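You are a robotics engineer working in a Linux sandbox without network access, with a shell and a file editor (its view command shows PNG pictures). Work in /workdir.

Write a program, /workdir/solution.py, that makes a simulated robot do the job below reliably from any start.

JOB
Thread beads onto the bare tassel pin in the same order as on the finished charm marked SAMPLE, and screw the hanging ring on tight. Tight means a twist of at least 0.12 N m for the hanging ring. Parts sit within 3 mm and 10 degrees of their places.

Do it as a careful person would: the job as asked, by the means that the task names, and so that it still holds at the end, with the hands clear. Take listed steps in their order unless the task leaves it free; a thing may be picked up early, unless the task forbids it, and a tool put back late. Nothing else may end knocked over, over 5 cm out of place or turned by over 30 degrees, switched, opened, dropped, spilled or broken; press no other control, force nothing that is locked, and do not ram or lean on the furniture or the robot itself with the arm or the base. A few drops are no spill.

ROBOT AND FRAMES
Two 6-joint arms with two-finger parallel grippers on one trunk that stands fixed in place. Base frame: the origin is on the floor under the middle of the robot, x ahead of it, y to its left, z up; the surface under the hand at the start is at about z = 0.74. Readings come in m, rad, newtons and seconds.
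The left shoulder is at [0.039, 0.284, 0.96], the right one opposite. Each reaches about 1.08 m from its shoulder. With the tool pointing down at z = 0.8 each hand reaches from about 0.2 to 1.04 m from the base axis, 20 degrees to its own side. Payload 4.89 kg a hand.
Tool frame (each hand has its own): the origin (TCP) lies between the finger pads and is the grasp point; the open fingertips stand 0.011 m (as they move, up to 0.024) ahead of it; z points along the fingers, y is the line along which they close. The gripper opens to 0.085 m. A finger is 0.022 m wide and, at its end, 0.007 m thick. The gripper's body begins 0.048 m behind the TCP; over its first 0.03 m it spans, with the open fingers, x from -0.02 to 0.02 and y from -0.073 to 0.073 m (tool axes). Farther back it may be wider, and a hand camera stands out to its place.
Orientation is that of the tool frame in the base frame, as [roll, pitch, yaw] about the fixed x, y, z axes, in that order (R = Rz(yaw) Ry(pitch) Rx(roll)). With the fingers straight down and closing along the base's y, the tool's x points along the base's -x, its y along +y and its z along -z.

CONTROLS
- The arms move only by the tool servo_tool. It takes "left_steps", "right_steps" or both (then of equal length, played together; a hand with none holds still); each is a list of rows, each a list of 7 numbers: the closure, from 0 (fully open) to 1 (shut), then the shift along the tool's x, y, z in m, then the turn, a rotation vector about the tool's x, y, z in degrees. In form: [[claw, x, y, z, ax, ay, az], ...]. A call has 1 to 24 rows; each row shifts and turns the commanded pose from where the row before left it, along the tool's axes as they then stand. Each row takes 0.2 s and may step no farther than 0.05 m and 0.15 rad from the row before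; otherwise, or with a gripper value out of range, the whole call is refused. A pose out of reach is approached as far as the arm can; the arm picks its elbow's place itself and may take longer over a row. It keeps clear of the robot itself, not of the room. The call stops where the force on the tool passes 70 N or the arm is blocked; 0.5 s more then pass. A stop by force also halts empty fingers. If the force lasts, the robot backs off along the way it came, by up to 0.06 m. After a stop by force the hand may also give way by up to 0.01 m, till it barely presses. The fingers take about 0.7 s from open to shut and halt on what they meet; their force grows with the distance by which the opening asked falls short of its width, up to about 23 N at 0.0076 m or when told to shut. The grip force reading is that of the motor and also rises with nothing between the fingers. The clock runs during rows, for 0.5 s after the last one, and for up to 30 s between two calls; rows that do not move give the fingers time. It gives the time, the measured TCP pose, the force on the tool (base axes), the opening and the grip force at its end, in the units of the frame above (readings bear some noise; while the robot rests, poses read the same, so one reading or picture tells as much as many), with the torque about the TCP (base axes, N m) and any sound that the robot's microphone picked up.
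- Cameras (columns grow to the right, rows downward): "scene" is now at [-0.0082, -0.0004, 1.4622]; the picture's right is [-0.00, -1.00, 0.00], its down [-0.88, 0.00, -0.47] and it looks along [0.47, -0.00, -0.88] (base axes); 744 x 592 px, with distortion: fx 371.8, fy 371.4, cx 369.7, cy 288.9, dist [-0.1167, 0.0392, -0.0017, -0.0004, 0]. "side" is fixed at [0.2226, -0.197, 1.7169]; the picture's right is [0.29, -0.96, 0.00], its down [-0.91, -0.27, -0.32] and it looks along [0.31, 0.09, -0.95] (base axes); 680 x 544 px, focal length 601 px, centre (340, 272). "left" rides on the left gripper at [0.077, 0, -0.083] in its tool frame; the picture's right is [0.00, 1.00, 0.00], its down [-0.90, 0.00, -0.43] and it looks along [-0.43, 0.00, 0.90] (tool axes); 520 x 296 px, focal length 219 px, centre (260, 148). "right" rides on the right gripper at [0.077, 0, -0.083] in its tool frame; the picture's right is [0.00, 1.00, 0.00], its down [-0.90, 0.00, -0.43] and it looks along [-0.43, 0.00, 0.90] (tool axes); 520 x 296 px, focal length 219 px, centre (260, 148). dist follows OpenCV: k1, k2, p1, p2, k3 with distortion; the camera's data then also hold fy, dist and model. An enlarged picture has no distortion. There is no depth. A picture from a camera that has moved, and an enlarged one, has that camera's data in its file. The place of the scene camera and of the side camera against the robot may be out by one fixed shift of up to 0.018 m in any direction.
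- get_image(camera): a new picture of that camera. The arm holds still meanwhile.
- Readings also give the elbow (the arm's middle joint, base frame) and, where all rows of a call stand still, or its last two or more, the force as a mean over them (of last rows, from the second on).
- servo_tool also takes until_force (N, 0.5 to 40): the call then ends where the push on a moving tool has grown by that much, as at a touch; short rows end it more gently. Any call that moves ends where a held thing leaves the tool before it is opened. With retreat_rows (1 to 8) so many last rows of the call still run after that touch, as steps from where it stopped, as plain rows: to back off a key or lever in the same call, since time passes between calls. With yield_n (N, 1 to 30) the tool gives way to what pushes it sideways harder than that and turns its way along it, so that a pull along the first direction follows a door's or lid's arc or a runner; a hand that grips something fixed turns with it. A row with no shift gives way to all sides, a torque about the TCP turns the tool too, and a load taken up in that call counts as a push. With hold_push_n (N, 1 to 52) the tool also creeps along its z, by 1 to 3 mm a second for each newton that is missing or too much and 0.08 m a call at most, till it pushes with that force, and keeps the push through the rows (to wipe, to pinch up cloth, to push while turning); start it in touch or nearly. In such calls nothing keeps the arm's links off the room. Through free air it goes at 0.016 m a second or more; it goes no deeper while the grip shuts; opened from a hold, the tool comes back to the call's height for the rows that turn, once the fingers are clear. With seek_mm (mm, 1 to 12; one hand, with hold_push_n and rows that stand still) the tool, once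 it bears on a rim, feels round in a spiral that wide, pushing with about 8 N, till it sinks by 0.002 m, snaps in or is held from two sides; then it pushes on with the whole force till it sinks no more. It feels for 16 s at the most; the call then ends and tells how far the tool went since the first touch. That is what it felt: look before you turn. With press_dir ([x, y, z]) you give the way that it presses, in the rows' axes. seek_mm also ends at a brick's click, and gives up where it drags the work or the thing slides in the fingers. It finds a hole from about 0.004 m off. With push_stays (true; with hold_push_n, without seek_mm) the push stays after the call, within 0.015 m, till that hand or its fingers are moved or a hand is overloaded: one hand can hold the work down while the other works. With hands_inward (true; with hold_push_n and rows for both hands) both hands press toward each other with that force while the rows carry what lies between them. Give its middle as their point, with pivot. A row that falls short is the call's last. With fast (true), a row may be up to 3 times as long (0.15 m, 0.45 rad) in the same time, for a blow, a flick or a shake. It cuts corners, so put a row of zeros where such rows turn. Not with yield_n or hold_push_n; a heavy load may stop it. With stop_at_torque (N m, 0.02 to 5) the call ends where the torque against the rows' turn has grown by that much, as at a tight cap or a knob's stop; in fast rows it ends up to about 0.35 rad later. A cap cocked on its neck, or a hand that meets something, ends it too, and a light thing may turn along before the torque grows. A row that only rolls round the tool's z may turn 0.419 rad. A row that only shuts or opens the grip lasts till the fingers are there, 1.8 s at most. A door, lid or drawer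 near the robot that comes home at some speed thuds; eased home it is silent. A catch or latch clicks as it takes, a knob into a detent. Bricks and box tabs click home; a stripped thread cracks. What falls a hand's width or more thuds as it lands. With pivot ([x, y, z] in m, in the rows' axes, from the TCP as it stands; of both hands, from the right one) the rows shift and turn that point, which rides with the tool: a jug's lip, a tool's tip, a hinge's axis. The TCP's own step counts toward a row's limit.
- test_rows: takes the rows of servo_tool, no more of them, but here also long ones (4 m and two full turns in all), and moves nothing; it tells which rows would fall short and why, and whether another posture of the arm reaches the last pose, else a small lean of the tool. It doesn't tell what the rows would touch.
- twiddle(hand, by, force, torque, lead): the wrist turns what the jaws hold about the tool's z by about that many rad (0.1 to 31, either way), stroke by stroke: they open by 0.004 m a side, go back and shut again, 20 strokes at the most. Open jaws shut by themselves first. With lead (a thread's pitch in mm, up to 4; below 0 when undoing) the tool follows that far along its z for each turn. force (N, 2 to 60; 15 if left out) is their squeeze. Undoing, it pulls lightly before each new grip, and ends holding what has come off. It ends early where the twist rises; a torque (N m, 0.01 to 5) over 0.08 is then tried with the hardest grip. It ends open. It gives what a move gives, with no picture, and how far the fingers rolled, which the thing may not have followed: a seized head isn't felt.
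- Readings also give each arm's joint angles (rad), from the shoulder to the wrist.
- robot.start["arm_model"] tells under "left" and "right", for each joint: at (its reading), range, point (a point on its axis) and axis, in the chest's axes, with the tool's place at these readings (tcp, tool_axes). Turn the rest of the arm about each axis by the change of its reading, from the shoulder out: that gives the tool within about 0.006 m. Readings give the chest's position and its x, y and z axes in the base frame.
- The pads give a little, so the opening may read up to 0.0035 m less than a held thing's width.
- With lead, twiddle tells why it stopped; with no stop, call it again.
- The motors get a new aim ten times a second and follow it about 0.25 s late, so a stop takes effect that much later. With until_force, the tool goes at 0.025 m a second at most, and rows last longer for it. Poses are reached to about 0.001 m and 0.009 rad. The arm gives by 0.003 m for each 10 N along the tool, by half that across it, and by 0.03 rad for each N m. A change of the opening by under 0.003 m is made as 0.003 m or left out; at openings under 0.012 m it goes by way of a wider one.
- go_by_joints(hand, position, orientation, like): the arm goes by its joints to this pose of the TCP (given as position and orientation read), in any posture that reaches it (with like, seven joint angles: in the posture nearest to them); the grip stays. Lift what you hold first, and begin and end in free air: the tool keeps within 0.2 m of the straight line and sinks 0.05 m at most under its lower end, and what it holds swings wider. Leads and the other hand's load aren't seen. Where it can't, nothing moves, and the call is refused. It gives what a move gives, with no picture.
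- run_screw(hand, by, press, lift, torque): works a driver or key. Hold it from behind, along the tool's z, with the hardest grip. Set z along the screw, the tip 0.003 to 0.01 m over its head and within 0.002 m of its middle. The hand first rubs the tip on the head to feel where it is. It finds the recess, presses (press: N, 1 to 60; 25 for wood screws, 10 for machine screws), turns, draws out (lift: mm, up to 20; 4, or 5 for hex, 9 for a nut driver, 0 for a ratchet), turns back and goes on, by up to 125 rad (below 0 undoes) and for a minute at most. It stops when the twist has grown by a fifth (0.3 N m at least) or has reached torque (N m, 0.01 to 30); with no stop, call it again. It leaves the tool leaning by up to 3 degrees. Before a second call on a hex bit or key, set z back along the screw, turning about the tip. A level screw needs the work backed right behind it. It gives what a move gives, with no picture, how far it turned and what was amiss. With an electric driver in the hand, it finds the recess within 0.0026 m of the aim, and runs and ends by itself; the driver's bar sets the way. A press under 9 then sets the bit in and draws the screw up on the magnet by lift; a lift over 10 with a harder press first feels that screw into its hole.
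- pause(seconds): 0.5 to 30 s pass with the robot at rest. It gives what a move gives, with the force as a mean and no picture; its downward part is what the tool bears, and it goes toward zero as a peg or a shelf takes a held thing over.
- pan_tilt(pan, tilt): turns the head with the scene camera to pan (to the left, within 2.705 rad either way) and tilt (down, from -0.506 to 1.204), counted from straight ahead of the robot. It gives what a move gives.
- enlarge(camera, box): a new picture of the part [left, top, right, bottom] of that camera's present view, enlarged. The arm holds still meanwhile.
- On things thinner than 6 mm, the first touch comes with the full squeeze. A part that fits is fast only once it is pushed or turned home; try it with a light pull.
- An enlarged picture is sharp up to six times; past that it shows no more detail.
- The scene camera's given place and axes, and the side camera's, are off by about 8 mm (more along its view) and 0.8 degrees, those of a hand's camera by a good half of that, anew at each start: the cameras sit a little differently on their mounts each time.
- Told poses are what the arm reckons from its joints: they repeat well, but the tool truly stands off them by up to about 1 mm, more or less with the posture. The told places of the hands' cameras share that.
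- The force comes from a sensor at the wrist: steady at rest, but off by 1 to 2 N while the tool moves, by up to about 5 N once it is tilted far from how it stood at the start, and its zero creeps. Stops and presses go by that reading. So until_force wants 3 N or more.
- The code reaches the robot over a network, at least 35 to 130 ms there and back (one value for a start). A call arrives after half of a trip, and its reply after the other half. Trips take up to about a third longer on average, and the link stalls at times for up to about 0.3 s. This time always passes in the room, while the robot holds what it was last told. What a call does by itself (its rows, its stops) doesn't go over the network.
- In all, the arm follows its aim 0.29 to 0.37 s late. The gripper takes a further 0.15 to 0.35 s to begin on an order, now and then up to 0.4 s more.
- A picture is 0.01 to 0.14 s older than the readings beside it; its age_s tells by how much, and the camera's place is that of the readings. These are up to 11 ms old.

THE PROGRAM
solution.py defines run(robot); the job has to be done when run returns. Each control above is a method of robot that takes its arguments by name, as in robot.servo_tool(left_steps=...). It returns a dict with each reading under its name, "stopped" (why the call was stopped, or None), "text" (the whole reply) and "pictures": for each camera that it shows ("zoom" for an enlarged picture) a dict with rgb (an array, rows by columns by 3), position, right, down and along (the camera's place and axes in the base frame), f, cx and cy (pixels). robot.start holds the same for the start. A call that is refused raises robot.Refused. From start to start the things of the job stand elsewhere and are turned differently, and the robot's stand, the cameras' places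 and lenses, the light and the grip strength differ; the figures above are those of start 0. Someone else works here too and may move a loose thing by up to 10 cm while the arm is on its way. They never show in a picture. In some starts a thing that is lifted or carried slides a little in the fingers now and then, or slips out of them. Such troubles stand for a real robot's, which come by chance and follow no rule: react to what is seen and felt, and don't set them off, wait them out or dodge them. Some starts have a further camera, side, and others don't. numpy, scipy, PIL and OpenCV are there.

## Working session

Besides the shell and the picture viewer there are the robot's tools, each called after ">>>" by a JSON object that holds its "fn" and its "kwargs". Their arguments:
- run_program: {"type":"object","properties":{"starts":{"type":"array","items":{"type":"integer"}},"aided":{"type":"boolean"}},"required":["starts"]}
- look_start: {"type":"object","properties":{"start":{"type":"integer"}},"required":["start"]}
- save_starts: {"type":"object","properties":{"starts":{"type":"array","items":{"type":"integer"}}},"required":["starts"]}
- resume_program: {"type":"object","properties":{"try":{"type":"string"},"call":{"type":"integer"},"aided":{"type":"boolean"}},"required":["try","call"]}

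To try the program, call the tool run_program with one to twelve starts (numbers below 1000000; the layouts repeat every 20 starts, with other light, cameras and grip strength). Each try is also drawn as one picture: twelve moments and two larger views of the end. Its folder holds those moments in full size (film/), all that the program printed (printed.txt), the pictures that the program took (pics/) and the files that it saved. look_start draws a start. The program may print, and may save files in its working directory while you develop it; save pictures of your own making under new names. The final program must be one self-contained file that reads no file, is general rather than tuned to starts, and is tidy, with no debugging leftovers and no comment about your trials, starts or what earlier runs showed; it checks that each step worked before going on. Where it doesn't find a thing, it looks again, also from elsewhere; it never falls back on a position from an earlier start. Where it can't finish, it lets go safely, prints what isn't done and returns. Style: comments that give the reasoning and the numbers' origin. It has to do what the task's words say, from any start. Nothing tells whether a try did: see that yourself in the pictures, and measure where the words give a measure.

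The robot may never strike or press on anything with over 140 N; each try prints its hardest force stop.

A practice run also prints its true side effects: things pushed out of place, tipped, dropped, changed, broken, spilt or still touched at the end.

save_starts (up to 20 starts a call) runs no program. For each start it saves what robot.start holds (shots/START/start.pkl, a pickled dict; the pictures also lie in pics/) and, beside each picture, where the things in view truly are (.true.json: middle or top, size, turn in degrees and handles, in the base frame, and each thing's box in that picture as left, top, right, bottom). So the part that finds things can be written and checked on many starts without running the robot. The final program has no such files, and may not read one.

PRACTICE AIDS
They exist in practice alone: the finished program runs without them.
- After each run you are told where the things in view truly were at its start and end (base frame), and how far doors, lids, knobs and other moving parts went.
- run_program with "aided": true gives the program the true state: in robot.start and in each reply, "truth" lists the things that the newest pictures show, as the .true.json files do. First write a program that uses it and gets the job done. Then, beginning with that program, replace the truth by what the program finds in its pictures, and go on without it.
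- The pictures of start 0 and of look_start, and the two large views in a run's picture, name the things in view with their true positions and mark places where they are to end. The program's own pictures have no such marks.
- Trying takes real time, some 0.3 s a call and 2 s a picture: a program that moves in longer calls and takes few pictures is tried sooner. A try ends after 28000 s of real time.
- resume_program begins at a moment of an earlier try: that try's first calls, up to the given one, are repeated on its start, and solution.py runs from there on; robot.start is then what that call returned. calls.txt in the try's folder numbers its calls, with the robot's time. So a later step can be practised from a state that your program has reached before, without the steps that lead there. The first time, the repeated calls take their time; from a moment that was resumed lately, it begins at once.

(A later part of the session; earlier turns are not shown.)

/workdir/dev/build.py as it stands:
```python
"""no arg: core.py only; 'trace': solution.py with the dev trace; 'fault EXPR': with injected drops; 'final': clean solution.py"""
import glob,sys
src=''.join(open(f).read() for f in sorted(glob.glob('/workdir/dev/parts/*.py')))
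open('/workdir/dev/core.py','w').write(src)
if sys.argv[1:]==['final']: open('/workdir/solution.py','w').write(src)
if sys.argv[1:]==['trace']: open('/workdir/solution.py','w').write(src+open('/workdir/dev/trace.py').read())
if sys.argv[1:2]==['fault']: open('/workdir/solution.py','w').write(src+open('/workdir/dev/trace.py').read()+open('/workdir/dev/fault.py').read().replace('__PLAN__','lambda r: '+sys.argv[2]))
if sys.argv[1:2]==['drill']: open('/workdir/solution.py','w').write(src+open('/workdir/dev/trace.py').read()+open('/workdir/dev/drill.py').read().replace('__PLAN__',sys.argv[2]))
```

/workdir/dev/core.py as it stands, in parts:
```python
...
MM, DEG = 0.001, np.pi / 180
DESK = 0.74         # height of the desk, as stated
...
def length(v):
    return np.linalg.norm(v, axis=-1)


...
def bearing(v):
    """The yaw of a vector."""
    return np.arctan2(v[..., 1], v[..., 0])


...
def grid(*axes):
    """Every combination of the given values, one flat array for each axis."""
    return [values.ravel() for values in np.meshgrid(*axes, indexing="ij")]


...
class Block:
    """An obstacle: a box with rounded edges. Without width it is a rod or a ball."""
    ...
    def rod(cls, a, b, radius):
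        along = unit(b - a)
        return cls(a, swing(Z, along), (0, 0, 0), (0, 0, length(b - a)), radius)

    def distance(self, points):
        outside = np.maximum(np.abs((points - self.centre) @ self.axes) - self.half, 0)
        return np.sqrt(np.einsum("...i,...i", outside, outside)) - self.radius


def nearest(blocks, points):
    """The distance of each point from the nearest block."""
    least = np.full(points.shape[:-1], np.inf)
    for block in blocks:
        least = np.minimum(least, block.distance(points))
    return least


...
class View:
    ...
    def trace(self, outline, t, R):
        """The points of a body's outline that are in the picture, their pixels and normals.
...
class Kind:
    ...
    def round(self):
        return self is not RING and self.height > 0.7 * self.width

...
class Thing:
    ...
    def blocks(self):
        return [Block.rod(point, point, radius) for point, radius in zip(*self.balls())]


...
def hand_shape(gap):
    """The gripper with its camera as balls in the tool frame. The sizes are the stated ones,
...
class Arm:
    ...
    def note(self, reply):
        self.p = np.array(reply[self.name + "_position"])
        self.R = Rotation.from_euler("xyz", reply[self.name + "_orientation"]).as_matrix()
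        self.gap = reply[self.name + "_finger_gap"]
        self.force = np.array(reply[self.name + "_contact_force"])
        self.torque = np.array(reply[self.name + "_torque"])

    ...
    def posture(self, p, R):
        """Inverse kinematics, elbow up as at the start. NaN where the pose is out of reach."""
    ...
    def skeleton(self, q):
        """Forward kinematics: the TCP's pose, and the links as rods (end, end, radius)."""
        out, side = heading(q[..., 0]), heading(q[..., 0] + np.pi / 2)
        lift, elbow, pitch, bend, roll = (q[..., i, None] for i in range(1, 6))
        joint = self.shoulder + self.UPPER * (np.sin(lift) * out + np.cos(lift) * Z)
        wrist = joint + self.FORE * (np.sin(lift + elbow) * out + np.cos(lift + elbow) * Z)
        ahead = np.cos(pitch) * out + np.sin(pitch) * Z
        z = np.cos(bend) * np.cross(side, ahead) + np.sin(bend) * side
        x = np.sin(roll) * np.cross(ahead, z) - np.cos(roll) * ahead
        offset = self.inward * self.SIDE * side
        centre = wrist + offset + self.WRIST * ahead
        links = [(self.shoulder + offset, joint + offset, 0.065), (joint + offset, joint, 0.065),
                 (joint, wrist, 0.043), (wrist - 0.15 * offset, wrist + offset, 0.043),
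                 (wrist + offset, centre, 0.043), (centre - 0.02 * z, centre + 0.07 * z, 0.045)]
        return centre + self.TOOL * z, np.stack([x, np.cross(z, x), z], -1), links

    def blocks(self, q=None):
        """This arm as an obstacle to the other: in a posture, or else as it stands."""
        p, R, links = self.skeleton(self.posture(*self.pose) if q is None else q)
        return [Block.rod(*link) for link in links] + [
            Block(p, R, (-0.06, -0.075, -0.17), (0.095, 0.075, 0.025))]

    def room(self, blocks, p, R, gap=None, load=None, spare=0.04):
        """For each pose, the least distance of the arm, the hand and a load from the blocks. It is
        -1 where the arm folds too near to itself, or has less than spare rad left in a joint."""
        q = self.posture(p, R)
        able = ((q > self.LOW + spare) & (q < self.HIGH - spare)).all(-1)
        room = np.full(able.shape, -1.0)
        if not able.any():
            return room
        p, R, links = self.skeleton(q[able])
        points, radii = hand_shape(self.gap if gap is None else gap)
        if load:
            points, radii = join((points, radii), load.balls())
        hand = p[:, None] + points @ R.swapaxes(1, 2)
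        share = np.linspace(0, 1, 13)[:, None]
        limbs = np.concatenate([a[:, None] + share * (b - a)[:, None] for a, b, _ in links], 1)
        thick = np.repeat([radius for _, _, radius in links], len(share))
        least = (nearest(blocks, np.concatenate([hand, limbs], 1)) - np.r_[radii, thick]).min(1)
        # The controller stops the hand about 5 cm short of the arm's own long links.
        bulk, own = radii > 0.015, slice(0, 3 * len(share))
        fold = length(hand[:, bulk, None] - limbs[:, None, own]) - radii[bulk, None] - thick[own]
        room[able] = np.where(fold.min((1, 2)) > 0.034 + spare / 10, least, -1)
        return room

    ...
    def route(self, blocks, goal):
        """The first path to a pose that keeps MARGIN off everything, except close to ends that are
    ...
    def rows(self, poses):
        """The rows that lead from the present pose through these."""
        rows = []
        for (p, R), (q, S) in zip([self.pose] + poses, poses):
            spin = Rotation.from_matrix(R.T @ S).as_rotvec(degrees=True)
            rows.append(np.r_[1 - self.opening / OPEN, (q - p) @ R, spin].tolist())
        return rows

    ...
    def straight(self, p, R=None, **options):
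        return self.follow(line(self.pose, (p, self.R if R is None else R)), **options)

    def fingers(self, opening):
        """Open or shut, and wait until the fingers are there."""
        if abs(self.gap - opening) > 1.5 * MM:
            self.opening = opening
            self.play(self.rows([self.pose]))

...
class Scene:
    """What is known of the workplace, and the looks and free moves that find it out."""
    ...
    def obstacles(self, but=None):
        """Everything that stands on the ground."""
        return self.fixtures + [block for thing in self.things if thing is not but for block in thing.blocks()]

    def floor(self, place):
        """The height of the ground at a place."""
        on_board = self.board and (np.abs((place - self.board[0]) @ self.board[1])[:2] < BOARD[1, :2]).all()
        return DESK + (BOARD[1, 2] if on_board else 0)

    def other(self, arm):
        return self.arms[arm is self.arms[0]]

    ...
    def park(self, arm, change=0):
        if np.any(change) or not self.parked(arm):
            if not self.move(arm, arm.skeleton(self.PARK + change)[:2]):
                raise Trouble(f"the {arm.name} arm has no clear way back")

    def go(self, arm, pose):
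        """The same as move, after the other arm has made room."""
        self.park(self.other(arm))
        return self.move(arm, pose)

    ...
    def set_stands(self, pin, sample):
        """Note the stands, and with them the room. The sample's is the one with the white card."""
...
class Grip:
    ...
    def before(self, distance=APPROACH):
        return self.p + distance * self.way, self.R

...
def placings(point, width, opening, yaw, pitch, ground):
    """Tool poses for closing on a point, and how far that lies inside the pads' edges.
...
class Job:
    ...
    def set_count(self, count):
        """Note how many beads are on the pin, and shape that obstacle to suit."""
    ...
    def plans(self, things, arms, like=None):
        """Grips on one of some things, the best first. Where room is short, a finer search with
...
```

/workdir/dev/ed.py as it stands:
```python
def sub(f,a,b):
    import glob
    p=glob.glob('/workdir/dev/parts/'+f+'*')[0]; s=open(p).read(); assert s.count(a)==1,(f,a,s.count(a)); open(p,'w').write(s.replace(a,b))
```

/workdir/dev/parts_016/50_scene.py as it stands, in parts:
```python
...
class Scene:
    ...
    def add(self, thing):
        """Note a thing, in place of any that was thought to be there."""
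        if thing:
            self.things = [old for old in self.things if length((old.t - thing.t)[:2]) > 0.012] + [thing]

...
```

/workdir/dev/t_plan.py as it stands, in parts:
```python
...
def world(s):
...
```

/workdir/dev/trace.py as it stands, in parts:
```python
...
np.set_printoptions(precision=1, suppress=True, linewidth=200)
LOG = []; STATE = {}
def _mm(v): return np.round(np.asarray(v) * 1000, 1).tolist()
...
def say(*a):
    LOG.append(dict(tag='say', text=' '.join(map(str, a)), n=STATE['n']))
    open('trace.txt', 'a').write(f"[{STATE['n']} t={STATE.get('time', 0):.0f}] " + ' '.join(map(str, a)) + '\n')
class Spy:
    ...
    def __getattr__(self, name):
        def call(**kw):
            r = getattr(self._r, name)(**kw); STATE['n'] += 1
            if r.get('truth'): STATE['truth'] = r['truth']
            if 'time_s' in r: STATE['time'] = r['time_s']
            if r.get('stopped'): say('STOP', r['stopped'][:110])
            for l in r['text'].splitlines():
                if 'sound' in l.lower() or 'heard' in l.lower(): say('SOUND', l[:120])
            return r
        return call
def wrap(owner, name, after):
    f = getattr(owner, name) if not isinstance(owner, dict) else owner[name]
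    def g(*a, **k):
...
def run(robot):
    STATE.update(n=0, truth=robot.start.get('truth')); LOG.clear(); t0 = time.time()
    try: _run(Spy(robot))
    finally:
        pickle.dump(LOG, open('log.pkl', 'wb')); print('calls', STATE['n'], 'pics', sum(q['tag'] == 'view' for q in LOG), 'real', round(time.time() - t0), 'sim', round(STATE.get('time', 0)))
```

```bash
cd /workdir/dev; cat > /tmp/e2.py <<'E'
import sys; sys.path.insert(0,'/workdir/dev')
from ed import sub
sub('30','''        links = [(self.shoulder + offset, joint + offset, 0.065), (joint + offset, joint, 0.065),
                 (joint, wrist, 0.043), (wrist - 0.15 * offset, wrist + offset, 0.043),
                 (wrist + offset, centre, 0.043), (centre - 0.02 * z, centre + 0.07 * z, 0.045)]
''','''        # The radii are measured by touch, where a link can reach the desk or a wall, and else generous.
        links = [(self.shoulder + offset, joint + offset, 0.08), (joint + offset, joint, 0.08),
                 (joint, wrist, 0.07), (wrist, wrist + offset, 0.05),
                 (wrist + offset, centre, 0.045), (centre - 0.02 * z, centre + 0.07 * z, 0.045)]
''')
sub('30','''        # The controller stops the hand about 5 cm short of the arm's own long links.
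''','''        # The controller stops the hand about 1 cm short of the arm's own long links.
''')
sub('30','fold.min((1, 2)) > 0.034 + spare / 10','fold.min((1, 2)) > 0.007 + spare / 10')
E
python /tmp/e2.py
python - <<'E'
s=open('/workdir/dev/trace.py').read()
s=s.replace("""                if 'sound' in l.lower() or 'heard' in l.lower(): say('SOUND', l[:120])
""","""                if 'sound' in l.lower() or 'heard' in l.lower(): say('SOUND', l[:120])
                elif 'hardest' in l: STATE['hardest'] = l
                elif 'leant' in l: say('LEANT', l[:120]); print('LEANT', STATE['n'], l[:80])
                elif name != 'test_rows' and l.split(':')[0] not in SEEN: SEEN.add(l.split(':')[0]); say('LINE', name, l[:160])
""").replace("LOG = []; STATE = {}","LOG = []; STATE = {}; SEEN = set()").replace("'sim', round(STATE.get('time', 0)))","'sim', round(STATE.get('time', 0)), STATE.get('hardest', ''))")
open('/workdir/dev/trace.py','w').write(s)
E
python build.py; cat t_plan.py; ls /tmp/table | wc -l; time python t_plan.py
```

```text
"""plan check with truth: t_plan.py [starts]"""
import sys; sys.path.insert(0,'/workdir/dev')
from rec import *; from common import load, truth
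import time
BY={k.name:k for k in KINDS+[RING]}
class Fake:
    Refused=KeyError
    def __init__(s,st): s.start=st
def world(s):
    st=load(s); T=truth(s); job=Job(Fake(st)); sc=job.scene
    pin,sm=true_frames(T); sc.set_stands(pin,sm); job.tip=pin[0]+TIP*Z
    job.order=[BY[n] for n in ('gold spacer','red barrel','long amber','black disc','rose quartz','white disc','green jade','gold spacer')]
    extra={3:([0,0,0],0),12:([0,0,0],0)}
    for t in T:
        name=t['name'].replace(' bead','')
        if 'board' in t['name']:
            sc.board=np.r_[t['centre'][:2],DESK],turn(t['yaw']*DEG*Z); sc.ground.append(Block(*sc.board,*BOARD+[(-MM,-MM,0),(MM,MM,0)]))
        if name in BY:
            R=turn(t['yaw']*DEG*Z)@turn(t['tilt']*DEG*X); c=np.array(t['centre'])
            if name=='hanging ring': c=c-R[:,2]*.0112
            if t['tilt']<1: c[2]=(DESK+.006 if t['foot_top_z'][0]>.743 else DESK)+BY[name].height/2
            sc.things.append(Thing(BY[name],c,R))
    if sc.board is None and s%20 in (3,12):
        sc.board=np.r_[{3:(1.005,.161),12:(.922,.137)}[s%20],DESK],pin[1]; sc.ground.append(Block(*sc.board,*BOARD+[(-MM,-MM,0),(MM,MM,0)]))
    for a in sc.arms: a.p,a.R=a.skeleton(sc.PARK)[:2]
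    job.set_count(0); return job,T
if __name__=='__main__':
  for s in map(int,sys.argv[1:] or range(20)):
    job,T=world(s); sc=job.scene; row=f'{s:2d} '; t0=time.time()
    for k,kind in enumerate(job.order+[RING]):
        job.set_count(k); got=None
        for i,g in enumerate(islice(job.plans([t for t in sc.things if t.kind is kind],sc.arms),30)):
            arm=g.arm; arm.gap=g.opening
            if arm.route(sc.ground+sc.obstacles()+sc.other(arm).blocks(),g.before()): got=1; break
        if not got: row+=f'| {kind.name[:3]} NONE{np.round([t for t in sc.things if t.kind is kind][0].t[:2],2).tolist()} '; continue
        row+=f"| {kind.name[:3]} {arm.name[0]}{np.degrees(np.arccos(-g.R[2,2])):.0f}"+('U' if g.way[2]==1 and g.R[2,2]>-.999 else '')+('F' if g.opening-g.widths[1]<.01 else '')+('' if job.pin_turns(arm,in_hand(g.thing,g.p,g.R),g.opening) else ' DETOUR')+(f' #{i}' if i else '')+' '
        sc.things.remove(g.thing)
    print(row,f'{time.time()-t0:.0f}s',flush=True)
16
 0 | gol l0 | red r20 | lon r0 | bla r0 | ros r0 | whi r0 | gre l0 | gol r20 | han r0  15s
 1 | gol r0 | red r0 | lon r10 | bla r0 | ros r20 | whi r20 | gre l0 | gol r0 | han r10  14s
 2 | gol r0 | red r0 | lon r0 | bla r0 | ros r0 | whi r20 | gre l0 | gol l0 | han r0  13s
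 3 | gol l0 | red l0 | lon l0 | bla NONE[1.03, 0.24] | ros l0 | whi l0 | gre l0 | gol l30 | han l20  15s
 4 | gol r0 | red r10 | lon l0 | bla l30 | ros r0 | whi r10 | gre r0 | gol r20 | han l0  10s
 5 | gol l0 | red r0 | lon r20 | bla r0 | ros r0 | whi r0 | gre l0 | gol r20 | han r0  11s
 6 | gol l0 | red r10 | lon r10 | bla r0 | ros r0 | whi r10 | gre r0 | gol r10 | han r0  10s
 7 | gol l0 | red r30 | lon r0 | bla l0 | ros r0 | whi r0 | gre l0 | gol l0 | han r0  10s
 8 | gol r10 | red r0 | lon l30 DETOUR | bla r0 | ros r0 | whi r0 | gre l0 | gol r20 | han l0  20s
 9 | gol l0 | red r0 | lon r10 | bla r10U | ros r0 | whi l0 | gre r0 | gol l10 | han r0  11s
10 | gol r0 | red r20 | lon r0 | bla l0 | ros r0 | whi r0 | gre r50 | gol r10 | han r20  9s
11 | gol l0 | red r0 | lon r20 | bla r0 | ros r20 | whi r10 | gre l0 | gol r0 | han r0  10s
12 | gol l0 | red l10 | lon l20 | bla NONE[0.95, 0.33] | ros l23UF | whi l0 | gre l10 | gol l0 | han l0  16s
13 | gol l0 | red l0 | lon r10 | bla r0 | ros r10 | whi r0 | gre r0 | gol r20 | han r0  9s
14 | gol r0 | red r20 | lon r0 | bla r0 | ros r0 | whi r0 | gre l0 | gol r0 | han r0  9s
15 | gol r0 | red r10 | lon r10 | bla l0 | ros r10 | whi r0 | gre r20 | gol r0 | han r0  10s
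16 | gol r0 | red r0 | lon r10 | bla r0 | ros r0 | whi r10 | gre l0 | gol r0 | han l0  10s
17 | gol r0 | red r0 | lon r10 | bla r0 | ros r0 | whi r0 | gre l0 | gol l0 | han r20  11s
18 | gol l0 | red r0 | lon r30 | bla l0 | ros r10 | whi r20 | gre l0 | gol r0 | han r10  12s
19 | gol r0 | red r0 | lon l0 | bla l0 | ros r20 | whi r0 | gre r10 | gol r10 | han l10  14s
real	4m1.832s
user	3m44.736s
sys	0m1.831s
```

```bash
cd /workdir; grep "== grip black" runs/033_start163/trace.txt runs/034_start172/trace.txt runs/020_*/trace.txt runs/019_*/trace.txt | grep -E "start(3|12|23|32|163|172)/" | cut -c1-220; cd dev; cat > /tmp/p1.py <<'E'
import sys; sys.path.insert(0,'/workdir/dev')
from t_plan import *
import core
for s in (3,12):
    job,T=world(s); sc=job.scene; job.set_count(3)
    th=[t for t in sc.things if t.kind.name=='black disc'][0]
    sc.things=[t for t in sc.things if t.kind.name not in('red barrel','long amber')]
    print(s,th.t,'board',sc.board[0], 'floor',sc.floor(th.t))
    G=list(job.plans([th],sc.arms)); print(len(G))
    for g in G[:6]:
        arm=g.arm; arm.gap=g.opening
        print(arm.name,round(g.cost,1),g.detour,arm.posture(g.p,g.R).round(2),arm.route(sc.ground+sc.obstacles()+sc.other(arm).blocks(),g.before()) is not None)
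    arm=sc.arms[0]
    off,pitch=grid(np.arange(0,360,5),np.arange(-60,61,10/3)*DEG)
    p,R,hold=placings(th.t,.023,.03,off*DEG,pitch,sc.ground)
    q=arm.posture(p,R); ok=((q>arm.LOW+.04)&(q<arm.HIGH-.04)).all(-1); print('placings',len(p),'reach',ok.sum())
    p,R=p[ok],R[ok]; room=arm.room(sc.obstacles(),p,R,.03)
    for i in np.argsort(-room)[:5]:
        L=arm.skeleton(arm.posture(p[i],R[i]))[2]
        print(room[i].round(4),arm.posture(p[i],R[i]).round(2),[round((nearest(sc.obstacles(),np.linspace(a,b,30)).min()-r)*1000) for a,b,r in L])
E
python /tmp/p1.py
```

```text
runs/033_start163/trace.txt:[182 t=184] == grip black disc left lean 20 way 1.0 open 12.0 [-8.0, -0.0, 21.7] [-0.0, 1.4, 0.3, 0.3, -0.1, -2.9]
runs/034_start172/trace.txt:[130 t=166] == grip black disc left lean 17 way 1.0 open 7.0 [8.0, 0.0, 21.7] [-0.0, 1.4, 0.3, -0.0, 0.3, -1.7]
runs/019_start12/trace.txt:[143 t=142] == grip black disc left lean 20 way 1.0 open 12.0 [-8.0, 0.0, 21.7] [0.1, 1.2, 0.7, 0.0, -0.3, -1.7]
runs/019_start3/trace.txt:[141 t=144] == grip black disc left lean 20 way 1.0 open 12.0 [8.0, 0.0, 21.7] [-0.0, 1.4, 0.3, 0.3, -0.1, 0.2]
3 [1.034  0.236  0.7505] board [1.005 0.161 0.74 ] floor 0.746
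0
placings 2376 reach 396
-0.002 [-0.06  1.42  0.3   0.35  0.05 -0.14] [70, 152, -3, -2, 35, 111]
-0.003 [-0.06  1.41  0.33  0.35  0.02 -0.05] [70, 157, -1, -3, 30, 108]
-0.0067 [-0.05  1.4   0.34  0.35 -0.01  0.04] [70, 160, -7, -4, 25, 105]
-0.0117 [-0.08  1.37  0.42  0.4   0.1  -0.23] [70, 172, -12, -12, 37, 104]
-0.0117 [-0.08  1.37  0.42  0.4   0.1   2.91] [70, 172, -12, -12, 37, 104]
12 [0.952  0.331  0.7445] board [0.922 0.137 0.74 ] floor 0.74
0
placings 2376 reach 1359
-0.0045 [-0.07  1.12  1.08  0.49  0.43  2.49] [70, 242, 0, -5, 15, 5]
-0.0045 [-0.07  1.12  1.08  0.49  0.43 -0.66] [70, 242, 0, -5, 15, 5]
-0.0053 [-0.06  1.35  0.38 -0.03  0.41 -1.63] [70, 181, 2, -6, 30, 84]
-0.0053 [-0.06  1.35  0.38 -0.03  0.41  1.51] [70, 181, 2, -6, 30, 84]
-0.0069 [-0.04  1.32  0.42 -0.02  0.35  1.53] [70, 184, -7, -5, 20, 84]
```

```bash
cd /workdir; cat dev/core.py > solution.py; cat >> solution.py <<'E'

def run(robot):
    sc = Scene(robot); L, Rr = sc.arms; tip = np.array([.438, -.11, .977])
    I = np.eye(3); sc.set_stands((np.array([.438, -.11, DESK]), I), (np.array([.498, .06, DESK]), I))
    for a in sc.arms: sc.park(a); a.fingers(.02)
    def post(arm, lateral, back, z, pitch, bend=0., roll=0.):
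        """the pin lies lateral (toward the offset side) of the arm's plane, back before the wrist"""
        d = tip - arm.shoulder; r = length(d[:2]); s = bearing(d) - arm.inward * np.arcsin(lateral / r)
        far, high = np.sqrt(r * r - lateral ** 2) + back, z - .96
        e = np.arccos((far**2 + high**2 - arm.UPPER**2 - arm.FORE**2) / (2 * arm.UPPER * arm.FORE))
        l = np.arctan2(far, high) - np.arctan2(arm.FORE * np.sin(e), arm.UPPER + arm.FORE * np.cos(e))
        return np.array([s, l, e, pitch, bend, roll])
    def probe(name, arm, a, b, pitch, bend=0.):
        rolls = np.arange(-2.8, 2.9, .2)
        pts, rad = hand_shape(.02)
        def handroom(r):
            p, R, _ = arm.skeleton(post(arm, *b, pitch, bend, r)); return (nearest(sc.ground + sc.obstacles(), p + pts @ R.T) - rad).min()
        roll = max(rolls, key=handroom)
        start = arm.skeleton(post(arm, *a, pitch, bend, roll))[:2]
        if not sc.go(arm, start): return print(name, "no way")
        F0 = arm.force
        for s in np.linspace(0, 1, int(length(np.subtract(b, a)) / .0015))[1:]:
            r = robot.servo_tool(**{arm.name + "_steps": arm.rows([arm.skeleton(post(arm, *(a + s * np.subtract(b, a)), pitch, bend, roll))[:2]])}); arm.note(r)
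            l = [t[4:] for t in r["text"].splitlines() if "leant" in t]
            if l or r["stopped"] or length(arm.force - F0) > 6: break
        q = arm.posture(*arm.pose); links = arm.skeleton(q)[2]; pin = Block.rod(tip - .12 * Z, tip - .001 * Z, .001)
        print(name, "handroom", round(handroom(roll), 3), "axis dist", [round(pin.distance(np.linspace(u, v, 200)).min() * 1000, 1) for u, v, _ in links[2:5]], l, round(s, 2), (arm.force - F0).round())
        arm.straight(*start)
    for back in (.06, .13): probe(f"fore side {back}", L, (-.10, back, .925), (-.04, back, .925), .8)
    for back in (.04, .10, .15): probe(f"fore top {back}", L, (0, back, 1.08 - .3 * back), (0, back, 1.0 - .3 * back), .6)
    for d, back in ((.085, 0), (.11, 0), (.134, 0), (.16, 0), (.085, .03), (.11, .03), (.134, .03), (.134, .05), (.16, .03)):
        probe(f"wrist top {d} {back}", Rr, (d, back, 1.06), (d, back, .975), .35)
E

```

```text
(no output)
```

>>> {"fn": "run_program", "kwargs": {"starts": [0], "aided": true}}

```text
start 0: the program crashed; ended at 0 s after 0 calls; force stops 0; side effects: none; picture: runs/038_start0/film.png
truly, at the start (base frame, m): gold spacer bead middle [0.332, 0.024, 0.744], turned 106.0 degrees; red barrel bead middle [0.232, -0.222, 0.749], turned 159.0 degrees; long amber bead middle [0.344, -0.104, 0.755], turned -123.0 degrees; black disc bead middle [0.294, -0.096, 0.744], turned 155.0 degrees; rose quartz bead middle [0.243, -0.102, 0.75], turned -45.0 degrees; white disc bead middle [0.557, -0.137, 0.744], turned -44.0 degrees; green jade bead middle [0.432, 0.132, 0.747], turned -100.0 degrees; gold spacer bead middle [0.49, -0.181, 0.744], turned -105.0 degrees; hanging ring middle [0.322, -0.162, 0.757], turned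 96.0 degrees; finished charm middle [0.498, 0.06, 0.885], turned -90.0 degrees; tassel pin middle [0.438, -0.11, 0.871], turned -90.0 degrees; purple amethyst bead middle [0.396, -0.365, 0.756], turned 90.0 degrees; bead board middle [0.398, -0.305, 0.743], turned -90.0 degrees; rubber band tin middle [0.473, 0.29, 0.761], turned -93.0 degrees; blue barrel bead middle [0.334, -0.302, 0.755], turned 90.0 degrees; paper clip box middle [0.378, 0.29, 0.76], turned -86.0 degrees
truly, at the end (base frame, m): gold spacer bead middle [0.332, 0.024, 0.744], turned 106.0 degrees; red barrel bead middle [0.232, -0.222, 0.749], turned 159.0 degrees; long amber bead middle [0.344, -0.104, 0.755], turned -123.0 degrees; black disc bead middle [0.294, -0.096, 0.744], turned 155.0 degrees; rose quartz bead middle [0.243, -0.102, 0.75], turned -45.0 degrees; white disc bead middle [0.557, -0.137, 0.744], turned -44.0 degrees; green jade bead middle [0.432, 0.132, 0.747], turned -100.0 degrees; gold spacer bead middle [0.49, -0.181, 0.744], turned -105.0 degrees; hanging ring middle [0.322, -0.162, 0.757], turned 96.0 degrees; finished charm middle [0.498, 0.06, 0.885], turned -90.0 degrees; tassel pin middle [0.438, -0.11, 0.871], turned -90.0 degrees; purple amethyst bead middle [0.396, -0.365, 0.756], turned 90.0 degrees; bead board middle [0.398, -0.305, 0.743], turned -90.0 degrees; rubber band tin middle [0.473, 0.29, 0.761], turned -93.0 degrees; blue barrel bead middle [0.334, -0.302, 0.755], turned 90.0 degrees; paper clip box middle [0.378, 0.29, 0.76], turned -86.0 degrees
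Traceback (most recent call last):
  File "solution.py", line 1851, in run
    for a in sc.arms: sc.park(a); a.fingers(.02)
                      ~~~~~~~^^^
  File "solution.py", line 1056, in park
    raise Trouble(f"the {arm.name} arm has no clear way back")
<run_path>.Trouble: the left arm has no clear way back
```

```bash
cd /workdir; ls; ls dev dev/parts; wc -l dev/parts/*; cat solution.py | tail -80; ls /tmp/table | wc -l; ps aux | grep python | head
```

```text
dev
pics
runs
shots
solution.py
start0
dev:
__pycache__
build.py
common.py
core.py
data.py
drill.py
ed.py
exp_ring.py
fault.py
lib.py
ov.py
parts
parts_016
parts_020
parts_ctx6
parts_ctx8
rec.py
scenes0.png
scenes1.png
scenes2.png
scenes3.png
scenes4.png
see.py
sets.py
sh.py
show.py
solution_016.py
t1.py
t2.py
t3.py
t_acc.py
t_bands.py
t_cal.py
t_case.py
t_col.py
t_drop.py
t_held.py
t_id.py
t_pad.py
t_plan.py
t_prof.py
t_push.py
t_read.py
t_ring.py
t_spot.py
t_st.py
t_stack.py
t_stand.py
t_stand2.py
t_table.py
t_th.py
t_tint.py
t_tint2.py
t_tip.py
t_why.py
trace.py
v.png
v2.png
vis0.py

dev/parts:
00_head.py
10_geometry.py
20_pictures.py
25_parts.py
30_arm.py
40_desk.py
45_find.py
50_scene.py
60_grips.py
70_job.py
   25 dev/parts/00_head.py
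   91 dev/parts/10_geometry.py
  187 dev/parts/20_pictures.py
  115 dev/parts/25_parts.py
  291 dev/parts/30_arm.py
   30 dev/parts/40_desk.py
  266 dev/parts/45_find.py
  227 dev/parts/50_scene.py
  142 dev/parts/60_grips.py
  472 dev/parts/70_job.py
 1846 total
                raise Trouble("the fingers touched something before the ring's loop")
            while True:
                zero = arm.torque[2]
                arm.fingers(0)
                if arm.gap < RING.WIRE:
                    self.loop, self.sunk = None, 0
                    self.scene.doubt(self.tip)
                    raise Trouble("the ring is not on the pin")
                # The stop comes late, so it is set low and the rest is done by small steps.
                if twist(max(np.pi, roll() + 5 * DEG), stop_at_torque=0.06):
                    while roll() < 215 * DEG and arm.torque[2] - zero < TIGHT:
                        twist(roll() + 3 * DEG)
                if arm.torque[2] - zero >= TIGHT or self.sunk > 2 * thread:
                    break
                arm.fingers(opening)
                spin(roll() - np.pi, hub - min(self.sunk, thread) * Z)
            print(f"The ring took {self.sunk / PITCH:.1f} turns, and a twist of {arm.torque[2] - zero:.2f} N m.")
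            if not 0.6 * thread < self.sunk < 2 * thread:
                raise Hopeless("the ring has not come down tight on the beads")
            self.tight = True
        finally:
            arm.fingers(opening)
            arm.straight(arm.p + APPROACH * Z, step=0.01)

    def screw_start(self, hub, opening):
        """Bring a hand over the ring, pointing down and free to turn on by 225 degrees. Gives the
        arm and its orientation."""
        scene, R = self.scene, all_round(turn(np.pi * Y))
        for arm in sorted(scene.arms, key=scene.parked):
            blocks = scene.walls + scene.stands + scene.charms[:1]
            room = np.min([arm.room(blocks, np.tile(hub + rise * Z, (len(R), 1)), R, opening) for rise in (0, APPROACH)], 0)
            room = np.min([np.roll(room, -steps) for steps in range(16)], 0)
            for best in np.argsort(arm.travel(hub, R) - 100 * np.minimum(room, 0.03)):
                if room[best] > 0.005:
                    arm.fingers(opening)
                    if scene.go(arm, (hub + APPROACH * Z, R[best])):
                        return arm, R[best]
        raise Trouble("neither hand can turn the ring")


def run(robot):
    job = Job(robot)
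    for step in (job.do, job.let_go, *(partial(job.scene.park, arm) for arm in job.scene.arms)):
        try:
            step()
        except job.mishaps as mishap:
            print(f"Stopped: {mishap}.")
    print("Not done: " + "; ".join(job.undone()) + "." if job.undone() else "Done.")

def run(robot):
    sc = Scene(robot); L, Rr = sc.arms; tip = np.array([.438, -.11, .977])
    I = np.eye(3); sc.set_stands((np.array([.438, -.11, DESK]), I), (np.array([.498, .06, DESK]), I))
    for a in sc.arms: sc.park(a); a.fingers(.02)
    def post(arm, lateral, back, z, pitch, bend=0., roll=0.):
        """the pin lies lateral (toward the offset side) of the arm's plane, back before the wrist"""
        d = tip - arm.shoulder; r = length(d[:2]); s = bearing(d) - arm.inward * np.arcsin(lateral / r)
        far, high = np.sqrt(r * r - lateral ** 2) + back, z - .96
        e = np.arccos((far**2 + high**2 - arm.UPPER**2 - arm.FORE**2) / (2 * arm.UPPER * arm.FORE))
        l = np.arctan2(far, high) - np.arctan2(arm.FORE * np.sin(e), arm.UPPER + arm.FORE * np.cos(e))
        return np.array([s, l, e, pitch, bend, roll])
    def probe(name, arm, a, b, pitch, bend=0.):
        rolls = np.arange(-2.8, 2.9, .2)
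        pts, rad = hand_shape(.02)
        def handroom(r):
            p, R, _ = arm.skeleton(post(arm, *b, pitch, bend, r)); return (nearest(sc.ground + sc.obstacles(), p + pts @ R.T) - rad).min()
        roll = max(rolls, key=handroom)
        start = arm.skeleton(post(arm, *a, pitch, bend, roll))[:2]
        if not sc.go(arm, start): return print(name, "no way")
        F0 = arm.force
        for s in np.linspace(0, 1, int(length(np.subtract(b, a)) / .0015))[1:]:
            r = robot.servo_tool(**{arm.name + "_steps": arm.rows([arm.skeleton(post(arm, *(a + s * np.subtract(b, a)), pitch, bend, roll))[:2]])}); arm.note(r)
            l = [t[4:] for t in r["text"].splitlines() if "leant" in t]
            if l or r["stopped"] or length(arm.force - F0) > 6: break
        q = arm.posture(*arm.pose); links = arm.skeleton(q)[2]; pin = Block.rod(tip - .12 * Z, tip - .001 * Z, .001)
        print(name, "handroom", round(handroom(roll), 3), "axis dist", [round(pin.distance(np.linspace(u, v, 200)).min() * 1000, 1) for u, v, _ in links[2:5]], l, round(s, 2), (arm.force - F0).round())
        arm.straight(*start)
    for back in (.06, .13): probe(f"fore side {back}", L, (-.10, back, .925), (-.04, back, .925), .8)
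    for back in (.04, .10, .15): probe(f"fore top {back}", L, (0, back, 1.08 - .3 * back), (0, back, 1.0 - .3 * back), .6)
    for d, back in ((.085, 0), (.11, 0), (.134, 0), (.16, 0), (.085, .03), (.11, .03), (.134, .03), (.134, .05), (.16, .03)):
        probe(f"wrist top {d} {back}", Rr, (d, back, 1.06), (d, back, .975), .35)
17
agent    10249  0.0  0.0   4320  2684 ?        S    12:50   0:00 grep python
```

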